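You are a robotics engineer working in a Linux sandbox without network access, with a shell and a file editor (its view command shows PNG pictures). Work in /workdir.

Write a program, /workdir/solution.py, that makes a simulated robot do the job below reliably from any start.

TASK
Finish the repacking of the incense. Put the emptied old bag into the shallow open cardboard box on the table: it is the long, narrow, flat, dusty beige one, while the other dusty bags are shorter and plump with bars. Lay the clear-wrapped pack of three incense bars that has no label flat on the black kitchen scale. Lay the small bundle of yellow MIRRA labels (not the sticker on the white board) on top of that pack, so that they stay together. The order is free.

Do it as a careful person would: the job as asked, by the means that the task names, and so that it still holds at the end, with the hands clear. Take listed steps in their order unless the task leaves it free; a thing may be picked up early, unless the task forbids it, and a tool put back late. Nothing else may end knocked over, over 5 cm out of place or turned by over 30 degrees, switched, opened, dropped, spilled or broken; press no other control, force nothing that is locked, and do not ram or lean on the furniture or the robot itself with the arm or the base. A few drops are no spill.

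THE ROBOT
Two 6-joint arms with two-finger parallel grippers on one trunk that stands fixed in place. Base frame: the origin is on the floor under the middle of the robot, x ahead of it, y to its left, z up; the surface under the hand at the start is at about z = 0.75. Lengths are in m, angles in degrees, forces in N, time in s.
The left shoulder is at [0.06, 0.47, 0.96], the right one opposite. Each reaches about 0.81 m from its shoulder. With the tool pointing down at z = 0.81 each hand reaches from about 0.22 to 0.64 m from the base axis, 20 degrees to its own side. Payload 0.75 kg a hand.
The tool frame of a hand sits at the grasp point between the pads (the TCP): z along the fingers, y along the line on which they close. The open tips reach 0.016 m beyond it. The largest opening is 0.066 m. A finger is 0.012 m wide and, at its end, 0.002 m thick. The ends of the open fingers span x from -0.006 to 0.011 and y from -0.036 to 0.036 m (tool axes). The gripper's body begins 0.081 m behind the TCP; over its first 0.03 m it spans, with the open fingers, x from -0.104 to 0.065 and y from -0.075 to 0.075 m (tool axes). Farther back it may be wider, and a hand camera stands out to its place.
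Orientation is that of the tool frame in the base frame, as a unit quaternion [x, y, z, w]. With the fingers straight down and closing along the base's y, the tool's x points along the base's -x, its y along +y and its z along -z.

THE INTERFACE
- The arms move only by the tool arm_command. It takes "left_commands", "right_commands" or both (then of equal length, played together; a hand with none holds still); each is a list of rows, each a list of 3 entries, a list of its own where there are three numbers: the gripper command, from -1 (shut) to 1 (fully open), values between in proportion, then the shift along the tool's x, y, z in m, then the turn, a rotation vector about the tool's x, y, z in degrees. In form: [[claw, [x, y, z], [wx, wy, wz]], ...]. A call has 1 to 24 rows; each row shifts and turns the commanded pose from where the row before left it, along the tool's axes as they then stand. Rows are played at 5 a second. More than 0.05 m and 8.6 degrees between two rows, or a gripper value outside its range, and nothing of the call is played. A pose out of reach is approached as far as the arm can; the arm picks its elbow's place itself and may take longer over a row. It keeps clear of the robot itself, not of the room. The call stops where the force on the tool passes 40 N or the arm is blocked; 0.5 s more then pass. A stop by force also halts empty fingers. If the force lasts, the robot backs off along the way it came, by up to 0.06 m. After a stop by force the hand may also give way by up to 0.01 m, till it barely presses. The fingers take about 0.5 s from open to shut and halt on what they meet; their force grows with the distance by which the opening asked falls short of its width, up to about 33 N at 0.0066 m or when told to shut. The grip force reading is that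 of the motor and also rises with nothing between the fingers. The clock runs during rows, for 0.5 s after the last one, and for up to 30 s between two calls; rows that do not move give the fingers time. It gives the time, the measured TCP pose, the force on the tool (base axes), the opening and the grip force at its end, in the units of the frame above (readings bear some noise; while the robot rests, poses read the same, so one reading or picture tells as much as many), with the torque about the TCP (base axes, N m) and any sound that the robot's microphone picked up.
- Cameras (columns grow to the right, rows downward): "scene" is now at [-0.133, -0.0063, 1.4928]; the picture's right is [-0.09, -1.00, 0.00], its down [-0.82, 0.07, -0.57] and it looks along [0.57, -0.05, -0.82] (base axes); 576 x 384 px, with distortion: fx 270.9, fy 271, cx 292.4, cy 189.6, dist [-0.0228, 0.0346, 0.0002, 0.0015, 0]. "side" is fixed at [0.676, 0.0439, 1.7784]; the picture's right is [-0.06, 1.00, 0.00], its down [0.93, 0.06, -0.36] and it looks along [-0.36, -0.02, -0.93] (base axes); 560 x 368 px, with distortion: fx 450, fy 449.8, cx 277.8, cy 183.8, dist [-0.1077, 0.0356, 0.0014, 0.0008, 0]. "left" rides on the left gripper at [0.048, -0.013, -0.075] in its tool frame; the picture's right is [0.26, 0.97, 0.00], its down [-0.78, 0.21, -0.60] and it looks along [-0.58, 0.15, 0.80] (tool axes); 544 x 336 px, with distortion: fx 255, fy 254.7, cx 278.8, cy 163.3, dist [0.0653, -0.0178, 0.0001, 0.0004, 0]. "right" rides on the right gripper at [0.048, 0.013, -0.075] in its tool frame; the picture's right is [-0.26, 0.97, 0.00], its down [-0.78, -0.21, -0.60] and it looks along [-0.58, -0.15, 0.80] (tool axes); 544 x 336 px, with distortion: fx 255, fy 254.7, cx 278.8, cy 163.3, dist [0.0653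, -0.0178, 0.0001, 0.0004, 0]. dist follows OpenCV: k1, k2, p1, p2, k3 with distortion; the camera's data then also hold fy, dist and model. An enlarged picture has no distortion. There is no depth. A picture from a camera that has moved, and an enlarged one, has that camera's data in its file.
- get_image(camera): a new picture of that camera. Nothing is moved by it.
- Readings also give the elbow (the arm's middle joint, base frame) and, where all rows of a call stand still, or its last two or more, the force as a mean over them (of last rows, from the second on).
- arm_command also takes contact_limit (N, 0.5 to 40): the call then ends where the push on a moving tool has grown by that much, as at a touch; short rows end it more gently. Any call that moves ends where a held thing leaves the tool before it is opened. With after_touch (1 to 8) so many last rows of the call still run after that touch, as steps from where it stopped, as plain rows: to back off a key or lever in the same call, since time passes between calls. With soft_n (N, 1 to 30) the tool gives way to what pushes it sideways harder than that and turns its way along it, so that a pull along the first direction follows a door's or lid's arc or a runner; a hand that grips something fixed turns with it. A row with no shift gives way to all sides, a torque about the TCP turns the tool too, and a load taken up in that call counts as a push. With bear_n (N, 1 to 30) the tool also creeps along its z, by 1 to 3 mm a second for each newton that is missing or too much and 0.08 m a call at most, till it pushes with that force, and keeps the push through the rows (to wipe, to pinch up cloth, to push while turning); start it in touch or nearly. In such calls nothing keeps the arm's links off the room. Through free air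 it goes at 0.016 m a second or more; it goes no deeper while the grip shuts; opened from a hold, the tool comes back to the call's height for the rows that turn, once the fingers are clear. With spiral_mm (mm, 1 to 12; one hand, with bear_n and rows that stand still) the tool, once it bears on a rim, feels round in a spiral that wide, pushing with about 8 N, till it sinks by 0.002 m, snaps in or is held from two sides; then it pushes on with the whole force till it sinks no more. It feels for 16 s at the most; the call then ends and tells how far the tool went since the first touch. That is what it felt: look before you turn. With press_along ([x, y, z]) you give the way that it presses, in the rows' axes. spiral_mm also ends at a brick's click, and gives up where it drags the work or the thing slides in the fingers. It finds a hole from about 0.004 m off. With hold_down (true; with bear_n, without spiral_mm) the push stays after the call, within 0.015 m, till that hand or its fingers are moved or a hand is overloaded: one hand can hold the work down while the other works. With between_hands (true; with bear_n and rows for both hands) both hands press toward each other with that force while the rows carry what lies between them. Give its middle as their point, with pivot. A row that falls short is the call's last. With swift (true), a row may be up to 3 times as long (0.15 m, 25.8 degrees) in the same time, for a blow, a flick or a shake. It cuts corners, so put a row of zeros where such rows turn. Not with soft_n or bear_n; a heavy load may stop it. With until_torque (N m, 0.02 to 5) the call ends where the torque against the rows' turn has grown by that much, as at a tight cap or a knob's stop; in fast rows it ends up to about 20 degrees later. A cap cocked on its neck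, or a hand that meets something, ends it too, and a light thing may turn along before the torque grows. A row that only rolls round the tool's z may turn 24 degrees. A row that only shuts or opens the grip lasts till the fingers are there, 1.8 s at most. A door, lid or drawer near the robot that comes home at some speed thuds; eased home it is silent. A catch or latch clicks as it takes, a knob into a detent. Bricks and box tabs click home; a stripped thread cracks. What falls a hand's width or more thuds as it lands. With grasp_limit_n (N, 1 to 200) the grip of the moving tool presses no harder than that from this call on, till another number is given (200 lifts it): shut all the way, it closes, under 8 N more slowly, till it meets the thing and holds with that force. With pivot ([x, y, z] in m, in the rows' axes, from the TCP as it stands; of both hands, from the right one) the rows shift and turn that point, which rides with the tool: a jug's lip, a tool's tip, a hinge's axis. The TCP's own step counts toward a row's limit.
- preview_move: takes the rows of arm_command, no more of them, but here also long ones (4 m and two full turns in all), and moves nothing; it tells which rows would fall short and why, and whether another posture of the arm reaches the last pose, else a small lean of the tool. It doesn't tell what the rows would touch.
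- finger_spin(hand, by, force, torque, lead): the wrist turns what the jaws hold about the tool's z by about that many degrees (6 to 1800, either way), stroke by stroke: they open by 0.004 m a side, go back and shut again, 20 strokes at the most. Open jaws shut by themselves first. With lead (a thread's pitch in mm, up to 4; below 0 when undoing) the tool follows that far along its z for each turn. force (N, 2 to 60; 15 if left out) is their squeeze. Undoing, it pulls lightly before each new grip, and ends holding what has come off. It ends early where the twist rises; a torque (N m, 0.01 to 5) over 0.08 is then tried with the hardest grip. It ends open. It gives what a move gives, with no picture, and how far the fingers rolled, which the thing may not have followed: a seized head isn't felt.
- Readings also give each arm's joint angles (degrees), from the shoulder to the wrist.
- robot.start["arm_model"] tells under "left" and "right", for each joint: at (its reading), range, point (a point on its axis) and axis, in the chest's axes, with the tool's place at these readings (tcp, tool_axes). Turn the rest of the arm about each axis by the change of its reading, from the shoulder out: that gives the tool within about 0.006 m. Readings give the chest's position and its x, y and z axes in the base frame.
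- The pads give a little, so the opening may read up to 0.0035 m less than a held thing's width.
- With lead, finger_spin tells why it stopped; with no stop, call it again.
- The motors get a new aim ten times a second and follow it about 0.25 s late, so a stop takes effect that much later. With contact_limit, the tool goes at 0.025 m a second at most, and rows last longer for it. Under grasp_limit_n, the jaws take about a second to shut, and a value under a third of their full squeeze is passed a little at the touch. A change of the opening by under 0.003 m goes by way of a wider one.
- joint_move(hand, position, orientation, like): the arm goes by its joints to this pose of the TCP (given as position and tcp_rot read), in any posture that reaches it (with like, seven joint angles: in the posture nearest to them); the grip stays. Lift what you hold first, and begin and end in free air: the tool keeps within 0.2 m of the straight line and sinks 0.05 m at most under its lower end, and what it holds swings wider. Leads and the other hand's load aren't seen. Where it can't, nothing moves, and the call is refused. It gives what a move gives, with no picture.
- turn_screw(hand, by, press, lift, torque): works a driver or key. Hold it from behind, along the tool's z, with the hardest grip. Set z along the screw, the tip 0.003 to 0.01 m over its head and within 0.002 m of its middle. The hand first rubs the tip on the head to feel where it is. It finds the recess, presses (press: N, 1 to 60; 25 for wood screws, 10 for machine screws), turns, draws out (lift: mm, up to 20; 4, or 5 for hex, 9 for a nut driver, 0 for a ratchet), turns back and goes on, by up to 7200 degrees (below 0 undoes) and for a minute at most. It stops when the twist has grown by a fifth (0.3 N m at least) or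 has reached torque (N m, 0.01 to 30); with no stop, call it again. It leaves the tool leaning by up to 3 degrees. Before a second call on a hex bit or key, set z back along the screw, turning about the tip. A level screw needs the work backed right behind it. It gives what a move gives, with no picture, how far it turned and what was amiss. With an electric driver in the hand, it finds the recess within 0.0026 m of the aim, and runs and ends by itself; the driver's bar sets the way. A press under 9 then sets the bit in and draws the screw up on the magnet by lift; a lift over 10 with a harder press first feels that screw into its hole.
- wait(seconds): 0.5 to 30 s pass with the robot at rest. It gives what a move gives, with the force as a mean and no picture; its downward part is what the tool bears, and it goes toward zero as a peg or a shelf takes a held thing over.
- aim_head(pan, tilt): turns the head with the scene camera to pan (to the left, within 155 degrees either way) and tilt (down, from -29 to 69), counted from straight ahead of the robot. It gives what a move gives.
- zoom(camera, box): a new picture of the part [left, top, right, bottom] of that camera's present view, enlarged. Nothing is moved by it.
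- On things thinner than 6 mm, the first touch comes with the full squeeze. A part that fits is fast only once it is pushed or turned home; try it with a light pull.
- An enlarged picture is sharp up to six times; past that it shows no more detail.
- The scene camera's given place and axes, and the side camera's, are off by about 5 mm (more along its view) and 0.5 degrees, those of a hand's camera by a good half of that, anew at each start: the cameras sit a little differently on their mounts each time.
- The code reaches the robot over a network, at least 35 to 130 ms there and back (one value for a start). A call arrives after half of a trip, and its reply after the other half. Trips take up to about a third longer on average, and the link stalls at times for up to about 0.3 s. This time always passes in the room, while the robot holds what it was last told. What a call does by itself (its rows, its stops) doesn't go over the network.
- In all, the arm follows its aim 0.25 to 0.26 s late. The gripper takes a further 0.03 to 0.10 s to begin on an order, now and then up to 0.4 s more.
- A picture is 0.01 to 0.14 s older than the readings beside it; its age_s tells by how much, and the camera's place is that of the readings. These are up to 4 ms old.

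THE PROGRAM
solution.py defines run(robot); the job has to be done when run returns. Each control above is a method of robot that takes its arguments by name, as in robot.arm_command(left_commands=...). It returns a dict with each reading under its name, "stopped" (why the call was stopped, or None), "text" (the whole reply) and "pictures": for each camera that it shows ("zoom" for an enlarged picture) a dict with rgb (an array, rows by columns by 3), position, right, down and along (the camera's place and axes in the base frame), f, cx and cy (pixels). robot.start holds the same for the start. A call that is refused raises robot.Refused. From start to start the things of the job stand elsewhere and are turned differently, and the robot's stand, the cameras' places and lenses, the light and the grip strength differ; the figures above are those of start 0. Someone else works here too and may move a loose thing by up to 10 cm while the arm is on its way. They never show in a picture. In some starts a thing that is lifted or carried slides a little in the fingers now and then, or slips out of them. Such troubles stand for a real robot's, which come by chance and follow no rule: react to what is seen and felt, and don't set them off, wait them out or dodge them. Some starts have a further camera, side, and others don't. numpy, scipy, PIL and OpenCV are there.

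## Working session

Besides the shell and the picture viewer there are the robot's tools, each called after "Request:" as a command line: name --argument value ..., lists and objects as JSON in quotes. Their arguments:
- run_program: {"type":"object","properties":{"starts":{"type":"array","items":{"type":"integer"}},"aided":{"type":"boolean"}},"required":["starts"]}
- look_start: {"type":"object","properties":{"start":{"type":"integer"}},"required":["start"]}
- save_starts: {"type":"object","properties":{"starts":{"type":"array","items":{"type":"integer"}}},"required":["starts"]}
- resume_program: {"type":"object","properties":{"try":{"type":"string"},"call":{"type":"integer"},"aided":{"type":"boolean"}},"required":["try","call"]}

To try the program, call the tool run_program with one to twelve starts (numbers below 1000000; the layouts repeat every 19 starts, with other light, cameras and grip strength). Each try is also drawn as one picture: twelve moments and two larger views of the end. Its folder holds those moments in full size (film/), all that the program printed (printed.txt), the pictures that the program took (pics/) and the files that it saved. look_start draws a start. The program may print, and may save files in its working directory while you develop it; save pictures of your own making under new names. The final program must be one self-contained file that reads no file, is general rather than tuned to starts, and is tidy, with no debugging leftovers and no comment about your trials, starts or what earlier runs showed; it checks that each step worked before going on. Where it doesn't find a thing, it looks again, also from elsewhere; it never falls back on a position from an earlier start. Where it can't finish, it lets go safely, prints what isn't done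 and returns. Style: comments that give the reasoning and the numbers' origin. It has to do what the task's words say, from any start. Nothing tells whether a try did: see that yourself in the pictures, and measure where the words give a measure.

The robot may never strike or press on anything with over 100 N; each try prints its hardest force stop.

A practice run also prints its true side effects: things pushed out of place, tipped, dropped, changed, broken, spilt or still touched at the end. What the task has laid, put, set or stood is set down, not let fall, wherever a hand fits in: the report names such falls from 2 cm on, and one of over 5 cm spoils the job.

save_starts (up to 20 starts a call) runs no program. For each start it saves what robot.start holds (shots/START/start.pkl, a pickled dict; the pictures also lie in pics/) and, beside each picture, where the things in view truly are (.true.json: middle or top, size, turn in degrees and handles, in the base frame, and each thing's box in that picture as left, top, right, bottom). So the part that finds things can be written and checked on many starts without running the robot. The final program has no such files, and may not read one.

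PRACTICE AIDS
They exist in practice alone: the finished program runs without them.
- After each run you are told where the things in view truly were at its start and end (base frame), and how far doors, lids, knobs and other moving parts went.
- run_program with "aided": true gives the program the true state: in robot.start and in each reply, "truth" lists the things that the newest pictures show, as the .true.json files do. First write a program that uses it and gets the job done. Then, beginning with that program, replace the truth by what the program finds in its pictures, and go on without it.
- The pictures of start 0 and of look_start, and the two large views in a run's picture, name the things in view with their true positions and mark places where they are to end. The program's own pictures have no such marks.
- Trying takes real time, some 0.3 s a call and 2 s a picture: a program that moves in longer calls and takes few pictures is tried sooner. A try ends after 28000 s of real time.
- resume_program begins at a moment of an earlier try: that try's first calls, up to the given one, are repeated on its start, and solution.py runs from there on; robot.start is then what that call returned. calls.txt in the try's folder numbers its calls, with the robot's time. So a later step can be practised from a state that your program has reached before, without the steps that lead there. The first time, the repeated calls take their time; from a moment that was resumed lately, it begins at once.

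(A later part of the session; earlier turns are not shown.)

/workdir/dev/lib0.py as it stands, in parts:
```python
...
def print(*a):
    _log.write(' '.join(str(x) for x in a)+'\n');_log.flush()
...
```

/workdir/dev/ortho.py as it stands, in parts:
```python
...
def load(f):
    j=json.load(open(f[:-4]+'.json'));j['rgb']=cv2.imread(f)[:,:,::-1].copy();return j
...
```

```bash
cd /workdir; diff dev/m1.py dev/m2.py; cat dev/show.py; cat dev/ortho.py; cat dev/fake.py
```

```text
79c79
< def play(*hands):
---
> def play(*hands, **options):
87c87
<         reply = hands[0].robot.arm_command(**{name: rows[first:first + 24] for name, rows in queues.items()})
---
>         reply = hands[0].robot.arm_command(**{name: rows[first:first + 24] for name, rows in queues.items()}, **options)
180a181
>     limit, step, deep, H = V
193,194d193
<     play(hand)
<     snap(hand, 'low bag')
196c195
<     hand.set_gap(0)
---
>     hand.set_gap(0.0004 if limit == 'claw' else 0)
197a197
>     play(hand, **({} if limit in ('claw', 0) else dict(grasp_limit_n=limit)))
201,210c201,205
<     if hand.gap < 0.0008:
<         raise Trouble('no bag')
<     joint = grip + 0.185 * along
<     corners = [box.xy + a * 0.123 * unit(box.angle) + b * 0.103 * unit(box.angle + 90) for a in (-1, 1) for b in (-1, 1)]
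<     corner = min(corners, key=lambda c: np.linalg.norm(c - joint))
<     inward = (box.xy - corner) / np.linalg.norm(box.xy - corner)
<     back = bearing(-inward)
<     H, u3, u5 = V
<     way = [(grip + 0.07 * along, 0.93, heading - 15), (joint + 0.02 * inward, H, back), (corner + u3 * inward, H, back),
<            (corner + 0.12 * inward, 0.95, back), (corner + (u5 - 0.02) * inward, 0.84, back), (corner + u5 * inward, 0.765, back)]
---
>     a = wrap(box.angle, 180); out, left = unit(a), unit(a + 90)
>     corner = box.xy + 0.123 * out - 0.103 * left
>     at = lambda i, j: corner - i * out + j * left
>     way = [(grip + 0.06 * along, 0.93, heading - 15), (at(0.01, -0.04), H, -40), (at(0.055, 0.095), H, -40),
>            (at(deep, 0.112), H - 0.01, -40), (at(deep + 0.04, 0.125), 0.95, -40), (at(0.16, 0.125), 0.762, -40)]
212,216c207,214
<         hand.tips_to(xy, z, h, hand.least_tilt(xy, z, h), step=0.035)
<         if k in (1, 2, 3, 5):
<             play(hand)
<             watch(hand.robot, 'W%d' % k, corner)
<             snap(hand, 'W%d bag' % k)
---
>         for attempt in range(4):
>             hand.tips_to(xy, z, h, hand.least_tilt(xy, z, h), step=step)
>             try:
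>                 play(hand); break
>             except Trouble as e:
>                 print('W', k, V, str(e)[:100])
>                 if hand.gap < 0.0006: raise
>         if k: watch(hand.robot, 'W%d' % k, corner)
221c219
<     hand.tips_to(box.xy - 0.03 * unit(back), TABLE + 0.2)
---
>     hand.tips_to(box.xy - 0.04 * out, TABLE + 0.2, 0)
223a222
>     park(hand)
232c231
<     log(f"{hand.side[0]} t={r['time']} p={hand.place} err={((hand.place-hand.aim)*1000).round(1)} h={hand.heading:.0f} a={hand.tilt:.0f} F={r[hand.side+'_contact_force']} gap={hand.gap} {(r['stopped'] or '')[:150]}")
---
>     log(f"{hand.side[0]} t={r['time']} p={hand.place} err={((hand.place-hand.aim)*1000).round(1)} h={hand.heading:.0f} a={hand.tilt:.0f} F={r[hand.side+'_contact_force']} gap={hand.gap} gf={r[hand.side+'_grasp_force']} {(r['stopped'] or '')[:150]}")
265c264
<     V = [(1.01,.10,.20),(1.04,.10,.20),(0.98,.13,.20),(1.01,.14,.21),(1.04,.07,.18),(1.01,.10,.22)][k % 6]
---
>     V = [(0,.015,.105,1.09),(15,.035,.12,1.09),(4,.035,.105,1.09),('claw',.035,.105,1.07),(8,.035,.105,1.09),(4,.035,.12,1.07),(0,.015,.09,1.07),(8,.035,.12,1.09),(4,.035,.09,1.09),(8,.035,.09,1.09),(15,.035,.105,1.07),('claw',.035,.105,1.09)][k]
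269c268
<     r = robot.aim_head(pan=0, tilt=50); log('head', r['time'], list(r.get('pictures', {})))
---
>     robot.aim_head(pan=0, tilt=50)
272,274c271
<     survey(robot, 'survey')
<     pan = np.array(TRUTH['kitchen scale']['centre'][:2]) + [0.018, 0]
<     box = true_spot('open order box'); pack0 = true_spot('pack')
---
>     box = true_spot('open order box')
277,291d273
<     try:
<         rest = pick(right, pack0, PACK, 'pack')
<         put(right, pan, 45, TABLE + 0.018, rest, 'pack')
<         lab = true_spot('labels')
<         if choose_grasp(right, lab, LABELS)[1] > 44:
<             park(right)
<             rest = pick(left, lab, LABELS, 'labels')
<             put(left, pack0.xy, left.heading, TABLE, rest, 'labels')
<             park(left)
<             lab = true_spot('labels')
<         rest = pick(right, lab, LABELS, 'labels')
<         put(right, true_spot('pack').xy, 45, TABLE + 0.030, rest, 'labels')
<     except Trouble as e:
<         log('TROUBLE', e); print('TROUBLE', e)
<     park(left, right)
293d274
<     park(left)
import sys,pickle,cv2,numpy as np
def grid(ims,cols,out='/workdir/dev/sheet.png'):
    h=max(i.shape[0] for i in ims);w=max(i.shape[1] for i in ims);cs=[]
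    for i in ims:
        c=np.zeros((h,w,3),np.uint8);c[:i.shape[0],:i.shape[1]]=i;cs.append(c)
    while len(cs)%cols:cs.append(cs[0]*0)
    cv2.imwrite(out,np.vstack([np.hstack(cs[i:i+cols]) for i in range(0,len(cs),cols)])[:,:,::-1])
def lab(im,t):
    im=np.ascontiguousarray(im);cv2.putText(im,t,(3,13),0,0.45,(255,255,0),1);return im
if __name__=='__main__':
    cols,w=int(sys.argv[1]),int(sys.argv[2]);tags=sys.argv[3].split(',');ims=[]
    for n in sys.argv[4:]:
        for r in pickle.load(open(f'/workdir/data/{n}.pkl','rb')):
            if r['tag'] in tags:
                im=r['pic']['rgb'];k=w/im.shape[1];ims.append(lab(cv2.resize(im,None,fx=k,fy=k,interpolation=cv2.INTER_AREA),n+' '+r['tag']))
    grid(ims,cols)
import json,glob,cv2,numpy as np
def load(f):
    j=json.load(open(f[:-4]+'.json'));j['rgb']=cv2.imread(f)[:,:,::-1].copy();return j
def ortho(pics,z=0.76,res=0.002,X=(0.2,0.95),Y=(-0.6,0.65)):
    xs=np.arange(X[1],X[0],-res);ys=np.arange(Y[1],Y[0],-res)
    P=np.stack([*np.meshgrid(xs,ys,indexing='ij'),np.full((len(xs),len(ys)),z)],-1)
    out=np.zeros(P.shape,np.uint8)
    for p in pics:
        d=P-p['position'];w=d@np.array(p['along']);u=p['cx']+p['f']*(d@np.array(p['right']))/w;v=p['cy']+p['f']*(d@np.array(p['down']))/w
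        H,W=p['rgb'].shape[:2];m=(u>0)&(u<W-1)&(v>0)&(v<H-1)
        out[m]=cv2.remap(p['rgb'],u.astype('f4'),v.astype('f4'),1)[m]
    return out
RUNS=[f'runs/006_start{i}' for i in range(1,5)]+[f'runs/007_start{i}' for i in range(5,17)]
if __name__=='__main__':
    ims=[]
    for r in RUNS:
        pics=[load(f'{r}/pics/{i:03d}_zoom.png') for i in range(4,11)]
        o=ortho(pics,res=0.003).copy();cv2.putText(o,r[-7:],(3,14),0,0.5,(0,255,255),1);ims.append(o)
    cv2.imwrite('dev/sheet.png',np.vstack([np.hstack(ims[i:i+4]) for i in range(0,16,4)])[:,:,::-1])
import sys,pickle,numpy as np,json,glob,os
os.makedirs('/tmp/t',exist_ok=True);os.chdir('/tmp/t')
sys.path.insert(0,'/workdir');sys.path.insert(0,'/workdir/dev')
import solution as S
from scipy.spatial.transform import Rotation as Ro
class Fake:
    def __init__(s,n):
        s.start=pickle.load(open(f'/workdir/shots/{n}/start.pkl','rb'));T={}
        for f in glob.glob(f'/workdir/shots/{n}/pics/*.true.json'):
            for it in json.load(open(f))['things']:T[it['name']]=it
        s.start['truth']=list(T.values());s.r=dict(s.start);s.r['stopped']=None;s.r['pictures']=dict(s.start['pictures'],zoom=s.start['pictures']['scene']);s.t=0
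    def arm_command(s,**kw):
        for h in('left','right'):
            rows=kw.get(h+'_commands')
            if not rows:continue
            assert len(rows)<=24
            p=np.array(s.r[h+'_position']);R=Ro.from_quat(s.r[h+'_tcp_rot'])
            for g,d,w in rows:
                assert np.linalg.norm(d)<=0.05 and np.linalg.norm(w)<=8.6,(d,w)
                p=p+R.apply(d);R=R*Ro.from_rotvec(w,degrees=True)
            s.r[h+'_position']=p;s.r[h+'_tcp_rot']=R.as_quat();s.r[h+'_finger_gap']=(g+1)*0.033 if g>-1 else s.w(s.r[h+'_finger_gap']);n=len(rows)
        s.t+=n*.2+.65;s.r['time']=round(s.t,1);return s.r
    def w(s,g):return 0.048 if g>0.065 else 0.034 if g>0.055 else g
    def aim_head(s,**k):return s.r
    get_image=zoom=aim_head
for n in range(100,112):
    f=Fake(n);S.run(f);print(n,f.t)
os.system('grep -E "^(pick|bag)" log.txt | cut -c1-200; tail -22 log.txt | cut -c1-130')
```

```bash
cd /workdir; python dev/show.py 4 430 "watch end" b100 b101 b102 b103 b104 b105 b106 b107 b108 b109 b110 b111; cp dev/sheet.png dev/s1.png; python dev/show.py 4 430 "watch W1,watch W2,watch W3,watch W5" a100 a101 a102 a104; ls runs | tail -30
```

```text
010_start55
010_start56
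010_start62
010_start70
010_start75
011_start51
013_start100
013_start101
013_start102
013_start103
013_start104
013_start105
013_start106
013_start107
013_start108
013_start109
013_start110
013_start111
014_start100
014_start101
014_start102
014_start103
014_start104
014_start105
014_start106
014_start107
014_start108
014_start109
014_start110
014_start111
```

View /workdir/dev/s1.png

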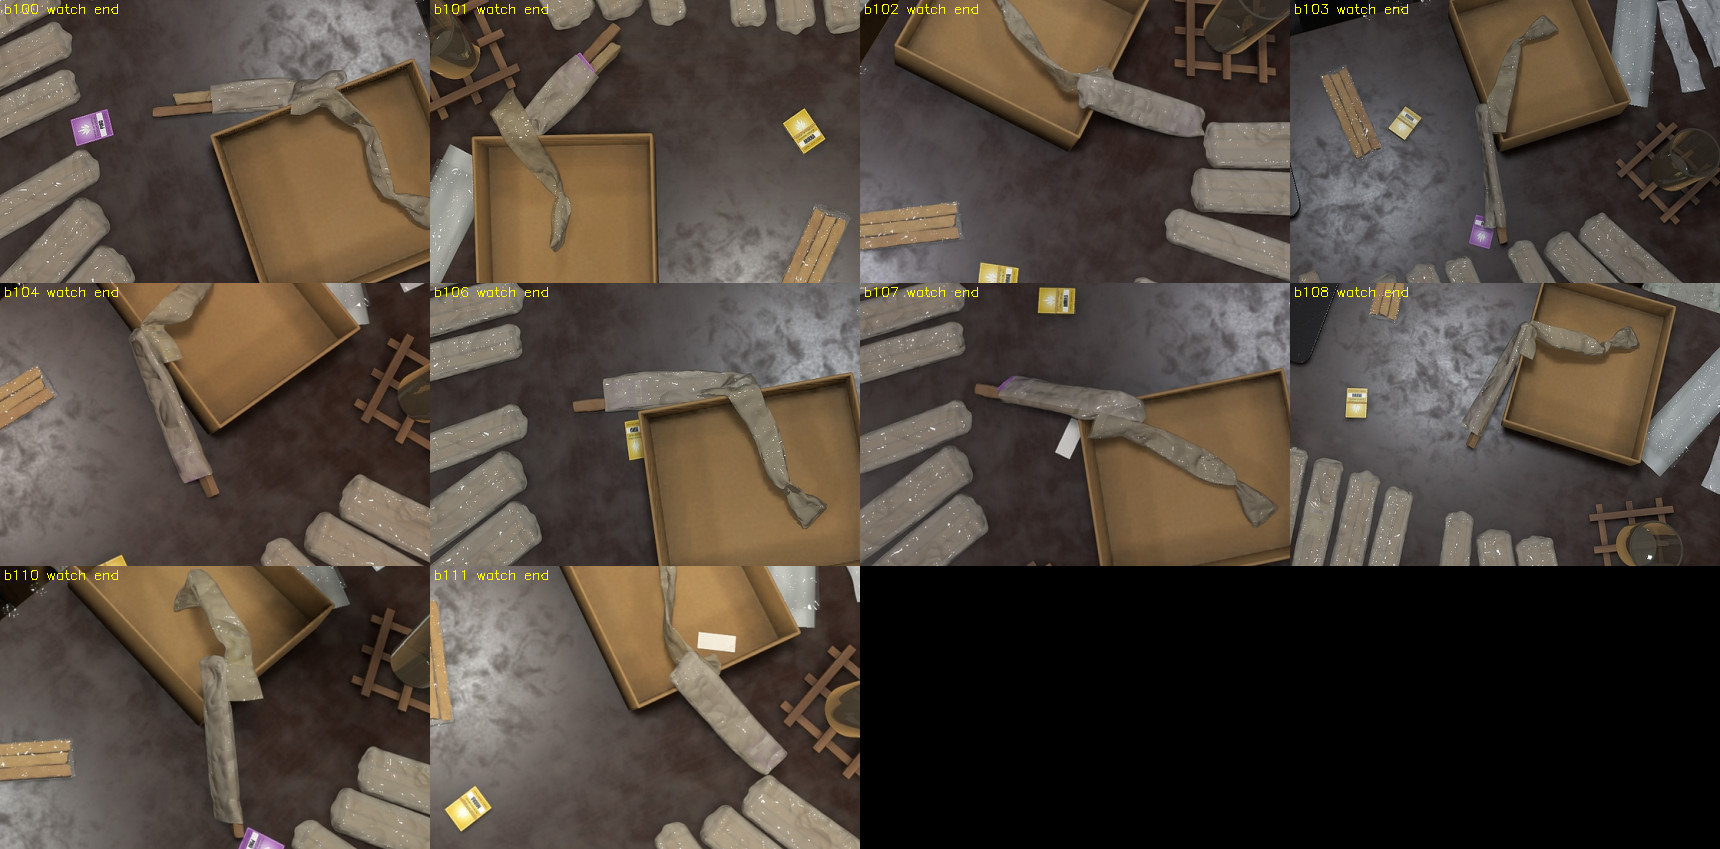

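View /workdir/start0/pics/000_side.png

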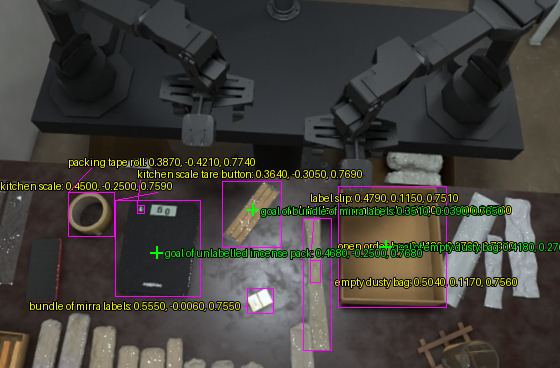

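```bash
cd /workdir; for n in a100 a101 a102 a103 a104 a105 a106 a107 a108 a109 a110 a111; do echo == $n; sed -n '/^bag/,$p' data/$n.log | grep -E "^(bag|l t=)" | tail -n +5 | cut -c1-190 | head -5; done
```

```text
== a100
l t=34.4 p=[0.4194 0.0627 0.7903] err=[ -6.2   3.8 -25.7] h=5 a=0 F=[-1.7, 1.6, -8.0] gap=0.0014 
l t=37.1 p=[0.5832 0.0912 0.9964] err=[  1.8  -1.4 -33. ] h=-39 a=34 F=[-1.5, 1.1, -8.2] gap=0.0014 
l t=38.8 p=[0.4728 0.1812 1.0069] err=[  5.9  -5.2 -19.1] h=-39 a=0 F=[22.1, -16.1, 5.7] gap=0.0014 
l t=39.9 p=[0.4527 0.1961 0.9511] err=[  1.3  -2.9 -14.9] h=-39 a=0 F=[20.2, -13.5, 2.9] gap=0.0014 
l t=42.0 p=[0.3919 0.2423 0.7865] err=[ 2.7 -7.   5.5] h=-39 a=0 F=[3.6, -3.0, 5.7] gap=0.0014 
== a101
l t=41.8 p=[0.421  0.0625 0.7948] err=[ -4.6   3.6 -21.2] h=5 a=0 F=[-1.6, -0.4, -7.4] gap=0.0015 
l t=44.5 p=[0.5799 0.0922 1.0328] err=[ -0.9  -0.9 -26.6] h=-39 a=37 F=[0.8, -1.9, -6.1] gap=0.0015 
l t=46.3 p=[0.4692 0.182  1.042 ] err=[  2.3  -4.4 -14. ] h=-39 a=0 F=[20.2, -15.6, 7.4] gap=0.0015 
l t=47.7 p=[0.4515 0.198  0.9542] err=[  0.1  -1.  -11.8] h=-39 a=0 F=[17.3, -13.0, 1.3] gap=0.0015 
l t=49.8 p=[0.3933 0.2449 0.7872] err=[ 4.1 -4.4  6.2] h=-39 a=0 F=[1.4, -1.7, 5.3] gap=0.0015 
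== a102
l t=35.1 p=[0.4199 0.0622 0.7949] err=[ -5.7   3.3 -21.1] h=5 a=0 F=[-2.8, 1.8, -8.1] gap=0.0014 
l t=36.8 p=[0.4203 0.0625 0.7967] err=[-161.7  -29.7 -202.7] h=-39 a=31 F=[-5.3, 3.7, 0.0] gap=0.0014 stopped in row 3 (left hand): the force on the tool passed its limit at 90 N (the readin
== a103
l t=32.0 p=[0.4208 0.1126 0.7985] err=[ -4.8   3.7 -17.5] h=5 a=0 F=[-2.7, 1.0, -8.1] gap=0.0015 
l t=34.6 p=[0.5832 0.141  1.0027] err=[  0.4  -0.5 -26.5] h=-39 a=27 F=[0.5, -0.6, -6.8] gap=0.0015 
l t=36.5 p=[0.4411 0.2557 1.0155] err=[  5.3  -5.9 -10.5] h=-39 a=0 F=[15.6, -10.5, 3.1] gap=0.0015 
l t=37.6 p=[0.4531 0.2478 0.9742] err=[ 1.7 -1.2  8.2] h=-39 a=0 F=[2.5, -0.6, 6.5] gap=0.0015 
l t=39.7 p=[0.3856 0.3007 0.7889] err=[ 4.2 -4.9  7.9] h=-39 a=0 F=[3.4, -2.9, 6.0] gap=0.0015 
== a104
l t=27.1 p=[0.4168 0.0602 0.7897] err=[ -8.8   1.3 -26.3] h=5 a=0 F=[0.9, -5.2, -9.5] gap=0.002 
l t=28.4 p=[0.4271 0.0614 0.8094] err=[-153.7  -31.7 -250. ] h=-39 a=37 F=[5.5, -4.4, 2.8] gap=0.002 stopped in row 4 (left hand): the force on the tool passed its limit at 40 N (the reading
== a105
l t=38.6 p=[0.4211 0.0607 0.7944] err=[ -4.5   1.8 -21.6] h=5 a=0 F=[-0.6, 0.7, -7.6] gap=0.0014 
l t=39.9 p=[0.4272 0.0603 0.809 ] err=[-154.2  -32.3 -220.4] h=-39 a=34 F=[3.1, -2.8, 3.3] gap=0.0014 stopped in row 3 (left hand): the force on the tool passed its limit at 40 N (the readin
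== a106
l t=37.6 p=[0.4208 0.0628 0.7969] err=[ -4.8   3.9 -19.1] h=5 a=0 F=[-2.1, 1.1, -7.9] gap=0.0016 
l t=40.3 p=[0.5793 0.0933 1.0054] err=[ -2.1   0.7 -24. ] h=-39 a=34 F=[-0.3, 0.0, -6.9] gap=0.0016 
l t=42.2 p=[0.4696 0.1821 1.0124] err=[  2.7  -4.3 -13.6] h=-39 a=0 F=[21.5, -15.2, 4.9] gap=0.0016 
l t=43.4 p=[0.4514 0.1958 0.9551] err=[  0.   -3.2 -10.9] h=-39 a=0 F=[18.8, -13.9, 1.7] gap=0.0016 
l t=45.6 p=[0.3925 0.2433 0.7873] err=[ 3.3 -6.   6.3] h=-39 a=0 F=[2.3, -2.5, 4.5] gap=0.0016 
== a107
l t=21.4 p=[0.47   0.2101 0.7986] err=[ -5.6   1.2 -17.4] h=5 a=0 F=[-2.4, 0.8, -8.2] gap=0.0016 
l t=24.1 p=[0.5915 0.2286 0.9859] err=[-40.3 -13.7 -73.5] h=-39 a=32 F=[3.7, 10.5, 0.7] gap=0.0016 stopped in row 11 (left hand): the force on the tool passed its limit at 81 N (the readings
== a108
l t=28.2 p=[0.4197 0.0614 0.7902] err=[ -5.9   2.5 -25.8] h=5 a=0 F=[-2.7, 0.7, -8.5] gap=0.0017 
l t=30.5 p=[0.5022 0.0683 0.9274] err=[-79.8 -23.9 -72. ] h=-39 a=31 F=[3.4, -3.0, 1.6] gap=0.0017 stopped in row 8 (left hand): the force on the tool passed its limit at 40 N (the readings 
== a109
l t=40.1 p=[0.4198 0.0634 0.7978] err=[ -5.8   4.5 -18.2] h=5 a=0 F=[-2.9, 2.8, -7.1] gap=0.0018 
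l t=43.1 p=[0.577 0.089 0.999] err=[ -4.4  -3.6 -30.4] h=-39 a=34 F=[7.3, -5.2, 1.6] gap=0.0019 stopped in row 10 (left hand): the force on the tool passed its limit at 69 N (the readings ar
== a110
l t=35.3 p=[0.4697 0.1122 0.7956] err=[ -5.9   3.3 -20.4] h=5 a=0 F=[-0.3, -0.2, -8.7] gap=0.0015 
l t=38.4 p=[0.6327 0.1448 1.0392] err=[  1.9  -0.2 -20.1] h=-42 a=42 F=[0.6, 0.0, -4.4] gap=0.0015 
l t=40.5 p=[0.527  0.2105 1.0413] err=[  3.6  -0.9 -16.1] h=-42 a=8 F=[16.7, -9.2, 1.7] gap=0.0015 
l t=42.1 p=[0.4852 0.2411 0.9534] err=[ -2.7  -2.2 -12.6] h=-42 a=0 F=[20.7, -11.5, 2.6] gap=0.0015 
l t=44.5 p=[0.4462 0.2789 0.7888] err=[ 2.9 -4.5  7.8] h=-42 a=0 F=[3.2, -2.1, 4.9] gap=0.0015 
== a111
l t=39.5 p=[0.4684 0.0628 0.794 ] err=[ -6.1   4.  -22.7] h=5 a=4 F=[-1.8, 0.6, -8.2] gap=0.0013 
l t=42.3 p=[0.6284 0.0935 1.0042] err=[ -0.9  -0.8 -24.9] h=-39 a=45 F=[-2.5, 1.2, -6.1] gap=0.0013 
l t=44.1 p=[0.5911 0.1241 1.0071] err=[ 75.2 -63.2 -19.8] h=-39 a=5 F=[3.7, -2.7, 6.9] gap=0.0013 stopped in row 4 (left hand): the force on the tool passed its limit at 71 N (the readings a
```

```bash
cd /workdir; for n in b103 b105 b109 b110 b100 b106; do echo == $n; sed -n '/^bag/,$p' data/$n.log | grep -E "^(bag|l t=)" | tail -n +3 | cut -c1-200 | head -9; done; python - <<'E'
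import pickle
r=pickle.load(open('data/a100.pkl','rb'))
for k,t in r[3]['all'].items(): print(k,{a:b for a,b in t.items() if a not in('name','box')})
E
```

```text
== b103
l t=7.9 p=[0.4246 0.1057 0.7669] err=[ 4.  -2.7 -1.1] h=5 a=0 F=[3.6, -3.8, -0.9] gap=0.0524 gf=1.6 
l t=9.1 p=[0.4227 0.1069 0.7667] err=[ 2.1 -1.5 -1.3] h=5 a=0 F=[8.1, -8.7, -0.4] gap=0.0016 gf=32.7 
l t=10.1 p=[0.4204 0.1104 0.7972] err=[ -5.2   1.5 -18.8] h=5 a=0 F=[-2.0, 1.6, -8.1] gap=0.0016 gf=32.4 
l t=11.7 p=[0.4774 0.1141 0.9479] err=[-2.9  0.6  1.9] h=-10 a=0 F=[-21.5, 17.2, -6.1] gap=0.0016 gf=33.0 
l t=13.2 p=[0.5285 0.1374 1.068 ] err=[ -1.5  -0.5 -21.1] h=-40 a=25 F=[14.5, -10.7, 3.0] gap=0.0016 gf=32.3 
l t=14.7 p=[0.5107 0.2062 1.0698] err=[ 22.7 -61.4 -16.2] h=-40 a=0 F=[-9.8, 4.3, -3.8] gap=0.0016 gf=33.4 stopped in row 4 (left hand): the force on the tool passed its limit at 40 N (the readings ar
l t=15.6 p=[0.5106 0.2057 1.0699] err=[ 22.6 -61.9 -16.1] h=-40 a=0 F=[-1.3, -3.2, 0.4] gap=0.0016 gf=32.6 stopped in row 2 (left hand): the force on the tool passed its limit at 40 N (the readings ar
l t=16.8 p=[0.5106 0.2057 1.0699] err=[ 22.6 -61.9 -16.1] h=-40 a=0 F=[-0.5, -0.2, 0.6] gap=0.0013 gf=32.8 stopped in row 2 (left hand): the force on the tool passed its limit at 61 N (the readings ar
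l t=17.7 p=[0.4915 0.2628 1.0736] err=[  3.5  -4.8 -12.4] h=-40 a=0 F=[15.4, -8.2, 1.9] gap=0.0013 gf=33.4 
== b105
l t=8.4 p=[0.4227 0.0557 0.7672] err=[ 2.1 -2.7 -0.8] h=5 a=0 F=[1.2, -1.7, 0.8] gap=0.0525 gf=0.6 
l t=13.0 p=[0.4219 0.0586 0.7685] err=[1.3 0.2 0.5] h=5 a=0 F=[-1.7, 1.7, 2.7] gap=0.0018 gf=4.8 
l t=14.2 p=[0.421  0.0583 0.7704] err=[ -4.6  -0.6 -45.6] h=5 a=0 F=[-3.6, 4.5, 0.1] gap=0.0018 gf=4.6 stopped in row 2 (left hand): the force on the tool passed its limit at 40 N (the readings are fr
== b109
l t=8.4 p=[0.4219 0.0576 0.767 ] err=[ 1.3 -0.8 -1. ] h=5 a=0 F=[3.1, -2.6, -1.5] gap=0.052 gf=0.1 
l t=12.9 p=[0.4198 0.0588 0.7675] err=[-0.8  0.4 -0.5] h=5 a=0 F=[-7.8, 9.0, 0.4] gap=0.0018 gf=7.0 
l t=13.9 p=[0.4191 0.0616 0.7952] err=[ -6.5   2.7 -20.8] h=5 a=0 F=[-3.3, 2.4, -7.5] gap=0.0018 gf=6.9 
l t=15.5 p=[0.4736 0.0643 0.9247] err=[ -3.7   0.3 -23.1] h=-10 a=11 F=[-2.2, 2.8, -8.7] gap=0.0018 gf=6.9 
l t=17.1 p=[0.5295 0.0869 1.0873] err=[  1.3  -2.5 -22.1] h=-40 a=34 F=[-0.4, 1.1, -7.5] gap=0.0018 gf=7.2 
l t=18.6 p=[0.4909 0.2145 1.098 ] err=[ 4.6 -4.5 -9.4] h=-40 a=8 F=[24.7, -14.8, 11.9] gap=0.0018 gf=7.1 
l t=19.6 p=[0.4581 0.2315 1.0868] err=[ 5.3 -2.5 -9.2] h=-40 a=0 F=[22.4, -12.4, 9.4] gap=0.0018 gf=7.4 
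l t=20.9 p=[0.4383 0.2366 1.0473] err=[25.8 -9.7 81.3] h=-40 a=0 F=[-16.8, 9.9, -8.6] gap=0.0018 gf=7.0 stopped in row 4 (left hand): the force on the tool passed its limit at 40 N (the readings are f
l t=22.1 p=[0.4162 0.2467 0.9578] err=[ 3.7  0.4 -8.2] h=-40 a=0 F=[15.2, -9.5, 2.1] gap=0.0018 gf=7.1 
== b110
l t=8.8 p=[0.4732 0.1066 0.7683] err=[ 2.6 -1.8  0.3] h=5 a=0 F=[9.7, -9.3, 0.9] gap=0.0522 gf=0.8 
l t=12.7 p=[0.4716 0.1091 0.7683] err=[1.  0.7 0.3] h=5 a=0 F=[14.5, -12.6, 5.0] gap=0.002 gf=16.4 
l t=13.7 p=[0.4699 0.1141 0.7948] err=[ -5.7   5.2 -21.2] h=5 a=0 F=[-0.2, -0.1, -8.0] gap=0.002 gf=16.7 
l t=15.5 p=[0.524  0.1129 0.9234] err=[ -3.3  -1.1 -24.4] h=-10 a=11 F=[0.5, -0.9, -8.8] gap=0.002 gf=16.4 
l t=17.1 p=[0.5632 0.1263 1.067 ] err=[  4.1  -2.9 -22.4] h=-40 a=32 F=[0.8, -1.7, -7.4] gap=0.002 gf=16.8 
l t=18.8 p=[0.5566 0.155  1.0707] err=[  32.7 -106.5  -16.7] h=-40 a=8 F=[10.8, -3.4, 6.4] gap=0.002 gf=16.8 stopped in row 3 (left hand): the force on the tool passed its limit at 117 N (the readings
l t=20.7 p=[0.5386 0.2178 1.069 ] err=[ 14.7 -43.7 -18.4] h=-40 a=8 F=[0.8, 0.3, -0.5] gap=0.002 gf=16.4 stopped in row 4 (left hand): the force on the tool passed its limit at 49 N (the readings are 
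l t=21.9 p=[0.5385 0.2178 1.069 ] err=[ 14.6 -43.7 -18.4] h=-40 a=8 F=[2.5, -4.5, 1.5] gap=0.002 gf=16.5 stopped in row 2 (left hand): the force on the tool passed its limit at 40 N (the readings are 
l t=23.3 p=[0.5289 0.2491 1.069 ] err=[  5.  -12.4 -18.4] h=-40 a=8 F=[6.3, -2.9, 4.5] gap=0.002 gf=17.3 stopped in row 2 (left hand): the force on the tool passed its limit at 50 N (the readings are 
== b100
l t=8.4 p=[0.4229 0.0562 0.7675] err=[ 2.3 -2.2 -0.5] h=5 a=0 F=[-2.9, 5.7, 0.0] gap=0.0523 gf=0.3 
l t=13.9 p=[0.4211 0.0572 0.7683] err=[ 0.5 -1.2  0.3] h=5 a=0 F=[-6.4, 7.7, 1.1] gap=0.0018 gf=6.5 
l t=14.9 p=[0.4203 0.0629 0.7934] err=[ -5.3   4.  -22.6] h=5 a=0 F=[-2.9, 2.5, -7.9] gap=0.0018 gf=6.5 
l t=17.6 p=[0.4748 0.0633 0.9257] err=[ -2.5  -0.7 -22.1] h=-10 a=11 F=[2.6, -3.8, -7.0] gap=0.0018 gf=6.3 
l t=20.6 p=[0.529  0.0884 1.0848] err=[  0.8  -1.  -24.6] h=-40 a=34 F=[1.0, -1.4, -5.7] gap=0.0018 gf=6.6 
l t=23.4 p=[0.4897 0.2162 1.0933] err=[  3.4  -2.8 -14.1] h=-40 a=8 F=[12.6, -7.7, 2.1] gap=0.0017 gf=6.9 
l t=24.8 p=[0.4431 0.2317 1.0851] err=[  5.3  -2.  -10.9] h=-40 a=0 F=[20.9, -13.2, 8.7] gap=0.0017 gf=6.5 
l t=27.4 p=[0.3979 0.2461 0.9578] err=[ 0.4  0.1 -8.2] h=-40 a=0 F=[15.4, -9.7, 1.1] gap=0.0017 gf=6.4 
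l t=30.7 p=[0.3861 0.2421 0.7846] err=[ 3.6 -3.6  6.6] h=-40 a=0 F=[4.1, -2.1, 5.6] gap=0.0017 gf=6.4 
== b106
l t=8.6 p=[0.4232 0.0559 0.7669] err=[ 2.6 -2.5 -1.1] h=5 a=0 F=[10.6, -11.1, -0.5] gap=0.0517 gf=0.0 
l t=10.2 p=[0.4219 0.058  0.767 ] err=[ 1.3 -0.4 -1. ] h=5 a=0 F=[-1.2, 2.6, -0.2] gap=0.0019 gf=32.8 
l t=11.2 p=[0.4206 0.0631 0.7953] err=[ -5.    4.2 -20.7] h=5 a=0 F=[-1.6, 1.5, -8.1] gap=0.0019 gf=33.7 
l t=14.0 p=[0.4751 0.0624 0.9276] err=[ -2.2  -1.6 -20.2] h=-10 a=11 F=[13.6, -16.2, -0.1] gap=0.0019 gf=32.8 
l t=16.9 p=[0.5298 0.0875 1.0667] err=[  1.2  -1.6 -22.7] h=-40 a=32 F=[9.8, -9.5, 0.7] gap=0.0019 gf=33.1 
l t=19.6 p=[0.4906 0.2136 1.0722] err=[  3.4  -4.7 -14.5] h=-40 a=4 F=[11.7, -8.4, 0.2] gap=0.0019 gf=33.1 
l t=20.9 p=[0.4569 0.2317 1.0655] err=[  4.1  -2.3 -10.5] h=-40 a=0 F=[21.3, -13.1, 8.4] gap=0.0019 gf=33.0 
l t=23.2 p=[0.4131 0.2448 0.9586] err=[ 0.6 -1.5 -7.4] h=-40 a=0 F=[15.8, -9.4, 1.5] gap=0.0019 gf=33.3 
l t=26.5 p=[0.3868 0.2404 0.7844] err=[ 4.3 -5.3  6.4] h=-40 a=0 F=[3.4, -1.0, 5.5] gap=0.0019 gf=32.6 
empty dusty bag {'centre': [0.504, 0.067, 0.756], 'corners': [[0.654, 0.057, 0.753], [0.65, 0.104, 0.753], [0.351, 0.073, 0.752], [0.356, 0.031, 0.752]], 'top_z': 0.765}
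order box {'top': [0.418, 0.226, 0.756], 'size': [0.206, 0.246], 'yaw': -89.0}
unlabelled incense pack {'centre': [0.36, -0.135, 0.756], 'size': [0.049, 0.166, 0.012], 'yaw': 94.0, 'tilt': 0, 'foot_top_z': [0.75, 0.762]}
kitchen scale pan {'top': [0.468, -0.3, 0.768], 'size': [0.146, 0.14], 'yaw': -90.0}
bundle of mirra labels {'centre': [0.626, -0.117, 0.755], 'size': [0.034, 0.048, 0.011], 'yaw': -89.0, 'tilt': 0, 'foot_top_z': [0.75, 0.761]}
kitchen scale {'centre': [0.45, -0.3, 0.759], 'size': [0.17, 0.22, 0.018], 'yaw': -90.0, 'tilt': 0, 'foot_top_z': [0.75, 0.768]}
kitchen scale tare button {'centre': [0.364, -0.355, 0.769], 'handles': [[0.364, -0.355, 0.771]], 'moves': 'slides', 'axis': [0.0, 0.0, -1.0], 'now': -0.0, 'shut_open': [0.0, 0.002]}
open order box {'centre': [0.418, 0.226, 0.787], 'size': [0.22, 0.26, 0.07], 'yaw': -89.0, 'tilt': 1, 'foot_top_z': [0.75, 0.825]}
label slip {'centre': [0.479, 0.065, 0.751], 'corners': [[0.504, 0.057, 0.751], [0.502, 0.078, 0.751], [0.455, 0.074, 0.751], [0.456, 0.053, 0.751]], 'top_z': 0.751, 'own_corners': [[0.455, 0.074, 0.751], [0.456, 0.053, 0.751], [0.504, 0.057, 0.751], [0.502, 0.078, 0.751]], 'lies_open': 1.0}
packing tape roll {'centre': [0.387, -0.471, 0.774], 'size': [0.095, 0.094, 0.048], 'yaw': -90.0, 'tilt': 0, 'foot_top_z': [0.75, 0.798]}
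sealed bundle of cellophane bags {'centre': [0.404, 0.421, 0.752], 'corners': [[0.547, 0.387, 0.753], [0.294, 0.518, 0.753], [0.261, 0.456, 0.753], [0.514, 0.325, 0.752]], 'top_z': 0.753, 'own_corners': [[0.294, 0.518, 0.753], [0.261, 0.456, 0.753], [0.514, 0.325, 0.752], [0.547, 0.387, 0.753]], 'lies_open': 1.0}
new cellophane bag {'centre': [0.438, -0.675, 0.75], 'corners': [[0.566, -0.703, 0.75], [0.564, -0.638, 0.75], [0.304, -0.647, 0.75], [0.306, -0.712, 0.75]], 'top_z': 0.751}
crumpled empty bag {'centre': [0.459, 0.482, 0.757], 'corners': [[0.544, 0.492, 0.758], [0.375, 0.511, 0.753], [0.37, 0.474, 0.756], [0.539, 0.452, 0.756]], 'top_z': 0.766}
mobile phone {'centre': [0.525, -0.565, 0.754], 'size': [0.073, 0.152, 0.009], 'yaw': -82.0, 'tilt': 0, 'foot_top_z': [0.75, 0.759]}
dark brown glass tumbler {'centre': [0.66, 0.375, 0.825], 'size': [0.076, 0.074, 0.125], 'yaw': -90.0, 'tilt': 0, 'foot_top_z': [0.762, 0.887]}
```

```bash
cd /workdir; ls runs/013_start102 runs/014_start110; cat runs/013_start102/printed.txt | cut -c1-600; tail -5 runs/013_start102/calls.txt | cut -c1-600; cat runs/014_start110/printed.txt | cut -c1-300; for d in runs/0*; do echo $d $(grep -c "passed its limit" $d/printed.txt $d/log.txt 2>/dev/null | tr '\n' ' ' | sed 's/runs[^:]*://g'); done | tr '\n' ';'
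```

```text
runs/013_start102:
calls.txt
film
film.png
log.txt
pics
printed.txt
rec.pkl
solution.py

runs/014_start110:
calls.txt
film
film.png
log.txt
pics
printed.txt
rec.pkl
solution.py
TROUBLE stopped in row 3 (left hand): the force on the tool passed its limit at 90 N (the readings are from after the stop); the commanded pose is now the measured one
37 32.0 s get_image
38 33.6 s arm_command
39 35.1 s arm_command
40 35.2 s get_image
41 36.8 s arm_command
W 2 (15, 0.035, 0.105, 1.07) stopped in row 3 (left hand): the force on the tool passed its limit at 117 N (the readings are from
W 2 (15, 0.035, 0.105, 1.07) stopped in row 4 (left hand): the force on the tool passed its limit at 49 N (the readings are from 
W 2 (15, 0.035, 0.105, 1.07) stopped in row 2 (left hand): the force on the tool passed its limit at 40 N (the readings are from 
W 2 (15, 0.035, 0.105, 1.07) stopped in row 2 (left hand): the force on the tool passed its limit at 50 N (the readings are from 
W 3 (15, 0.035, 0.105, 1.07) stopped in row 2 (left hand): the force on the tool passed its limit at 40 N (the readings are from 
W 3 (15, 0.035, 0.105, 1.07) stopped in row 1 (left hand): the force on the tool passed its limit at 40 N (the readings are from 
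W 3 (15, 0.035, 0.105, 1.07) stopped in row 2 (left hand): the force on the tool passed its limit at 40 N (the readings are from 
W 3 (15, 0.035, 0.105, 1.07) stopped in row 1 (left hand): the force on the tool passed its limit at 40 N (the readings are from 
W 4 (15, 0.035, 0.105, 1.07) stopped in row 2 (left hand): the force on the tool passed its limit at 40 N (the readings are from 
W 4 (15, 0.035, 0.105, 1.07) stopped in row 1 (left hand): the force on the tool passed its limit at 40 N (the readings are from 
W 4 (15, 0.035, 0.105, 1.07) stopped in row 2 (left hand): the force on the tool passed its limit at 40 N (the readings are from 
W 4 (15, 0.035, 0.105, 1.07) stopped in row 1 (left hand): the force on the tool passed its limit at 40 N (the readings are from 
W 5 (15, 0.035, 0.105, 1.07) stopped in row 2 (left hand): the force on the tool passed its limit at 40 N (the readings are from 
W 5 (15, 0.035, 0.105, 1.07) stopped in row 1 (left hand): the force on the tool passed its limit at 40 N (the readings are from 
W 5 (15, 0.035, 0.105, 1.07) stopped in row 2 (left hand): the force on the tool passed its limit at 40 N (the readings are from 
W 5 (15, 0.035, 0.105, 1.07) stopped in row 1 (left hand): the force on the tool passed its limit at 40 N (the readings are from 
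runs/002_start0 0;runs/003_start0 0;runs/004_start0 0;runs/005_start0 0;runs/006_start1 0;runs/006_start2 0;runs/006_start3 0;runs/006_start4 0;runs/007_start10 0 0;runs/007_start11 0 0;runs/007_start12 0 0;runs/007_start13 0 0;runs/007_start14 0 0;runs/007_start15 0 0;runs/007_start16 0 0;runs/007_start5 0 0;runs/007_start6 0 0;runs/007_start7 0 0;runs/007_start8 0 0;runs/007_start9 0 0;runs/008_start24 0 0;runs/008_start25 0 0;runs/008_start26 0 0;runs/008_start28 0 0;runs/008_start29 0 0;runs/008_start30 0 0;runs/008_start32 0 0;runs/008_start36 0 0;runs/008_start37 0 0;runs/010_start43 0 0;runs/010_start47 0 0;runs/010_start51 0 0;runs/010_start55 0 0;runs/010_start56 0 0;runs/010_start62 0 0;runs/010_start70 0 0;runs/010_start75 0 0;runs/011_start51 0 0;runs/013_start100 0 0;runs/013_start101 0 0;runs/013_start102 1 2;runs/013_start103 0 0;runs/013_start104 1 2;runs/013_start105 1 2;runs/013_start106 0 0;runs/013_start107 1 2;runs/013_start108 1 2;runs/013_start109 1 2;runs/013_start110 0 0;runs/013_start111 1 2;runs/014_start100 0 0;runs/014_start101 0 0;runs/014_start102 0 0;runs/014_start103 3 3;runs/014_start104 0 0;runs/014_start105 1 2;runs/014_start106 0 0;runs/014_start107 0 0;runs/014_start108 0 0;runs/014_start109 6 7;runs/014_start110 16 16;runs/014_start111 0 0;
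```

```bash
cd /workdir; cat dev/e5.py; cat dev/e6.py; cat dev/e7.py
```

```text
def rad(h,p):
    d=np.array(p)-SH[h];return np.degrees(np.arctan2(d[1],d[0]))
def pinch(A,p,g=-1,**kw):
    rows=A.rows(p+[0,0,0.012],A.cR,step=0.05)+A.rows(p-[0,0,0.013],A.cR,n=2)+A.rows(A.cp,A.cR,n=1)+A.rows(p+[0,0,0.004],A.cR,n=1)
    A.send(rows,'land');print('   nominal z',p[2].round(4),'got',A.p[2])
    A.jaw(g,1,**kw)
def run(robot):
    L=Arm(robot,'left');Rr=Arm(robot,'right')
    sc=robot.start['pictures']['scene'];sd=robot.start['pictures']['side'];tr=robot.start
    lab=T(tr,'bundle of mirra labels')['centre']
    V={(0.626,-0.117):'Ax',(0.561,-0.073):'Aup',(0.545,-0.071):'P1',(0.622,-0.085):'P2',(0.544,-0.059):'P3',(0.457,-0.076):'S8',
       (0.59,-0.117):'S4',(0.626,-0.227):'S14',(0.619,-0.182):'Afwd'}[tuple(lab[:2])]
    print(V)
    c=np.array(T(tr,'empty dusty bag')['centre']);c[2]=0.75
    hook=c+[0.10,-0.01,0]
    def look(tag,h='left'):
        print(tag)
        r=zoom_at(robot,'scene',sc,hook-[0.05,0,0],3);rep(r,['empty dusty bag','dusty pino bag'])
        r=zoom_at(robot,'side',sd,hook,2.5);rep(r,['dusty pino bag','open order box']);robot.get_image(camera=h)
    gr=c+[-0.128,-0.012,0];hr=40
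    ar=need_tilt('right',gr,hr,0.59);RR=rot(hr,ar);pr=tcp_for(gr,RR);print('right',ar)
    L.grip=-1;Rr.grip=0.75
    both(robot,L,Rr,[0.50,0.27,0.97],rot(-30,20),pr+[0,0,0.06],RR,9)
    pinch(Rr,pr);look('pinched','right')
    if V[0]=='A':
        Rr.go(Rr.cp+[0,0,0.035],n=1)
        Rr.go(Rr.cp+[-0.14,-0.01,0],n=4)
        r=zoom_at(robot,'side',sd,hook-[0.05,0,0],2.5);rep(r);t=T(r,'dusty pino bag')
        cs=np.array(t['corners']);o=np.argsort(cs[:,0]);ne=cs[o[:2]].mean(0);fe=cs[o[2:]].mean(0);d=(fe-ne)/np.linalg.norm(fe-ne)
        gl=ne+0.085*d;gl[2]=0.75;hl=np.degrees(np.arctan2(d[1],d[0]))-15
        al=need_tilt('left',gl,hl,0.594);Rl=rot(hl,al);pl=tcp_for(gl,Rl);print('left',gl,hl,al)
        L.grip=1;L.go(pl+[0,0,0.08],Rl,step=0.05,turn=8);pinch(L,pl);look('held')
        D={'Ax':[[-0.02,0,0]]*4,'Aup':[[0.03,0.03,0.07],[-0.01,0.02,0.03],[-0.01,0.02,0.03],[-0.01,0.02,0.03]],'Afwd':[[0.04,0.01,0.0],[0.04,0.01,0.0],[-0.06,0.03,0.0],[-0.06,0.03,0]]}[V]
    else:
        D=[[-0.025,0,0]]*5
        if V[0]=='S':
            gl=c+[0.072,0.005,0];hl=-20;L.grip=0.6
        else:
            gl=c+{'P1':[0.135,-0.028,0.013],'P2':[0.088,-0.028,0],'P3':[0.112,-0.036,0.0]}[V];hl=rad('left',gl);L.grip=0.2 if V=='P3' else -1
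        al=need_tilt('left',gl,hl,0.592);Rl=rot(hl,al);pl=tcp_for(gl,Rl);print('left',gl,hl,al)
        L.go(pl+[0,0,0.09],Rl,step=0.05,turn=8)
        if V=='P1':land(L,pl,0.022)
        elif V=='P2':land(L,pl,0.012)
        elif V=='P3':pinch(L,pl)
        else:pinch(L,pl,int(V[1:])/33-1)
        look('held')
        Rr.go(Rr.cp+[0,0,0.03],n=1)
    for d in D:
        Rr.go(Rr.cp+d,step=0.015,tag='pull');L.take(Rr.r);print('    L',L.p,L.F,L.gap);look('pull')
def run(robot):
    L=Arm(robot,'left');Rr=Arm(robot,'right')
    sc=robot.start['pictures']['scene'];sd=robot.start['pictures']['side'];tr=robot.start
    key=round(robot.start['left_position'][1],4)
    VS={0.068:(0.014,'y'),0.061:(0.014,'up'),0.0572:(0.03,'twist'),0.1078:(0.05,'y'),0.0641:(0.05,'twist'),0.0776:(0.05,'up'),0.1126:(0.08,'twist'),0.0894:(0.014,'jerk')}
    s,V=VS[min(VS,key=lambda k:abs(k-key))];print(s,V)
    c=np.array(T(tr,'empty dusty bag')['centre']);c[2]=0.75
    def pino(P):
        for cam,pic,k in(('side',sd,4),('scene',sc,6),('side',sd,2.5),('scene',sc,3)):
            r=zoom_at(robot,cam,pic,P,k);t=T(r,'dusty pino bag')
            if t:break
        rep(r,['empty dusty bag','dusty pino bag']);b=T(r,'empty dusty bag')
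        cs=np.array(t['corners']);o=np.argsort(np.linalg.norm(cs-b['centre'],axis=1));ne=cs[o[:2]].mean(0);fe=cs[o[2:]].mean(0);ne[2]=fe[2]=0.75
        return ne,(fe-ne)/np.linalg.norm(fe-ne),b
    def look(tag,P):
        print(tag)
        r=zoom_at(robot,'scene',sc,P,4);rep(r,['empty dusty bag','dusty pino bag']);robot.get_image(camera='left');robot.get_image(camera='right')
    g=c+[-0.05,-0.004,0];R=rot(0,0);p=tcp_for(g,R);L.grip=0.5;Rr.grip=1
    both(robot,L,Rr,p+[0,-0.003,0.10],R,[0.45,-0.25,0.97],rot(30,25),7)
    pinch(L,p)
    L.send(L.rows(L.cp+[0,-0.015,0.03],R,n=1)+L.rows(L.cp+[-0.135,-0.02,0],R,n=4)+L.rows(L.cp+[0,0,-0.025],R,n=1),'drag')
    L.jaw(0.4);L.send(L.rows(L.cp+[0,0,0.15],R,n=3)+L.rows(np.array([0.38,0.25,0.96]),R,step=0.05))
    ne,d,b=pino([0.57,0.02,0.75])
    gr=ne+0.11*d;hr=ang(d)+18;ar=need_tilt('right',gr,hr,0.594);RR=rot(hr,ar);pr=tcp_for(gr,RR);print('right',gr,hr,ar)
    Rr.go(pr+[0,0,0.07],RR,step=0.05,turn=8);pinch(Rr,pr,0.0)
    Rr.jaw(-0.3)
    rows=Rr.rows(Rr.cp+[0,0,0.025],RR,n=1);p0=Rr.cp.copy();tot=-88-ang(d)
    for i in range(1,13):
        Q=Rz(tot*i/12);rows+=Rr.rows(ne+np.array([0.02,-0.04,0])*i/12+Q@(p0-ne),Q@RR,n=1)
    rows+=Rr.rows(Rr.cp+[0,0,-0.025],Rr.cR,n=1);Rr.send(rows,'swing')
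    Rr.jaw(1);Rr.go(Rr.cp+[0,0,0.09],n=2)
    ne,d,b=pino([0.49,-0.1,0.75])
    gr=ne+0.155*d;hr=ang(-d);RR=rot(hr,25);pr=tcp_for(gr,RR);print('right',gr,hr)
    cs=np.array(b['corners']);o=np.argsort(-cs[:,0]);fe=cs[o[:2]].mean(0);fe[2]=0.75;e=cs[o[0]]-cs[o[1]];e=np.array([e[1],-e[0],0]);e*=np.sign(e[0])/np.linalg.norm(e)
    gl=fe-s*e;hl=ang(e);al=need_tilt('left',gl,hl,0.594);Rl=rot(hl,al);pl=tcp_for(gl,Rl);print('left',gl,hl,al)
    L.grip=0.7 if s!=0.05 else 0.1
    both(robot,L,Rr,pl+[0,0,0.10],Rl,pr+[0,0,0.07],RR,20)
    pinch(Rr,pr);pinch(L,pl);look('held',ne)
    L.go(L.cp+[0,0.0,0.03],n=1)
    D={'y':[0,1,0],'up':[0,0.4,0.9],'twist':[0,0.8,0.6],'jerk':[0,0.8,0.6]}[V];D=np.array(D)
    def pull(x,**k):
        L.go(L.cp+D*x,tag='pull',**k);Rr.take(L.r);print('    R',Rr.p,Rr.F,Rr.gap)
    pull(0.03,step=0.015);look('pull',ne)
    pull(0.025,step=0.015);look('pull',ne)
    if V=='twist':
        R0=L.cR.copy()
        for a in(45,-45):
            L.go(L.cp,Rz(a)@R0,turn=8.4,tag='tw');look('tw',ne)
    if V=='jerk':
        pull(-0.05,n=1);pull(0.09,n=1,swift=True);look('pull',ne)
    else:
        pull(0.025,step=0.015);look('pull',ne)
        pull(0.025,step=0.015);look('pull',ne)
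def ht(R):
    y=R[:,1];h=np.degrees(np.arctan2(-y[0],y[1]));d=np.array([np.cos(np.radians(h)),np.sin(np.radians(h)),0])
    return h,np.degrees(np.arctan2(R[:,2]@d,-R[2,2]))
def glide(A,p,h,a):
    h0,a0=ht(A.cR);p0=A.cp.copy();p=np.array(p,float)
    n=int(max(1,np.ceil(np.linalg.norm(p-p0)/0.045),np.ceil(np.hypot(h-h0,a-a0)/7.5)));rows=[]
    for i in range(1,n+1):rows+=A.rows(p0+(p-p0)*i/n,rot(h0+(h-h0)*i/n,a0+(a-a0)*i/n),turn=8.5,step=0.049)
    r=A.send(rows,'glide')
    if r['stopped']:print(r['text']);raise SystemExit
def run(robot):
    L=Arm(robot,'left');Rr=Arm(robot,'right')
    sc=robot.get_image(camera='scene')['pictures']['scene']
    def look(tag,P):
        print(tag)
        r=zoom_at(robot,'scene',sc,P,5);rep(r,['empty dusty bag','dusty pino bag']);robot.get_image(camera='left');robot.get_image(camera='right')
    ne=np.array([0.457,-0.043,0.75]);d=np.array([0.087,-0.163,0]);d/=np.linalg.norm(d)
    gr=ne+0.16*d;hr=ang(-d);RR=rot(hr,40);pr=tcp_for(gr,RR)
    glide(Rr,pr+[0,0,0.12],25,0);glide(Rr,pr+[0,0,0.07],hr,40)
    pinch(Rr,pr)
    r=zoom_at(robot,'scene',sc,ne,5);rep(r);b=T(r,'empty dusty bag')
    cs=np.array(b['corners']);o=np.argsort(-cs[:,0]);fe=cs[o[:2]].mean(0);fe[2]=0.75;e=cs[o[0]]-cs[o[1]];e=np.array([e[1],-e[0],0]);e*=np.sign(e[0])/np.linalg.norm(e)
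    gl=fe-0.016*e+0.006*np.array([-e[1],e[0],0]);hl=ang(e);al=max(35,need_tilt('left',gl,hl,0.59));Rl=rot(hl,al);pl=tcp_for(gl,Rl);print('left',gl,hl,al)
    L.grip=0.35
    glide(L,pl+[-0.02,0.03,0.08],hl,al);look('hover',ne)
    pinch(L,pl);look('held',ne)
    L.go(L.cp+[0,0.0,0.03],n=1)
    for k in range(6):
        L.go(L.cp+np.array([0,0.7,0.7])*0.025,step=0.015,tag='pull');Rr.take(L.r);print('    R',Rr.p,Rr.F,Rr.gap);look('pull',ne)
```

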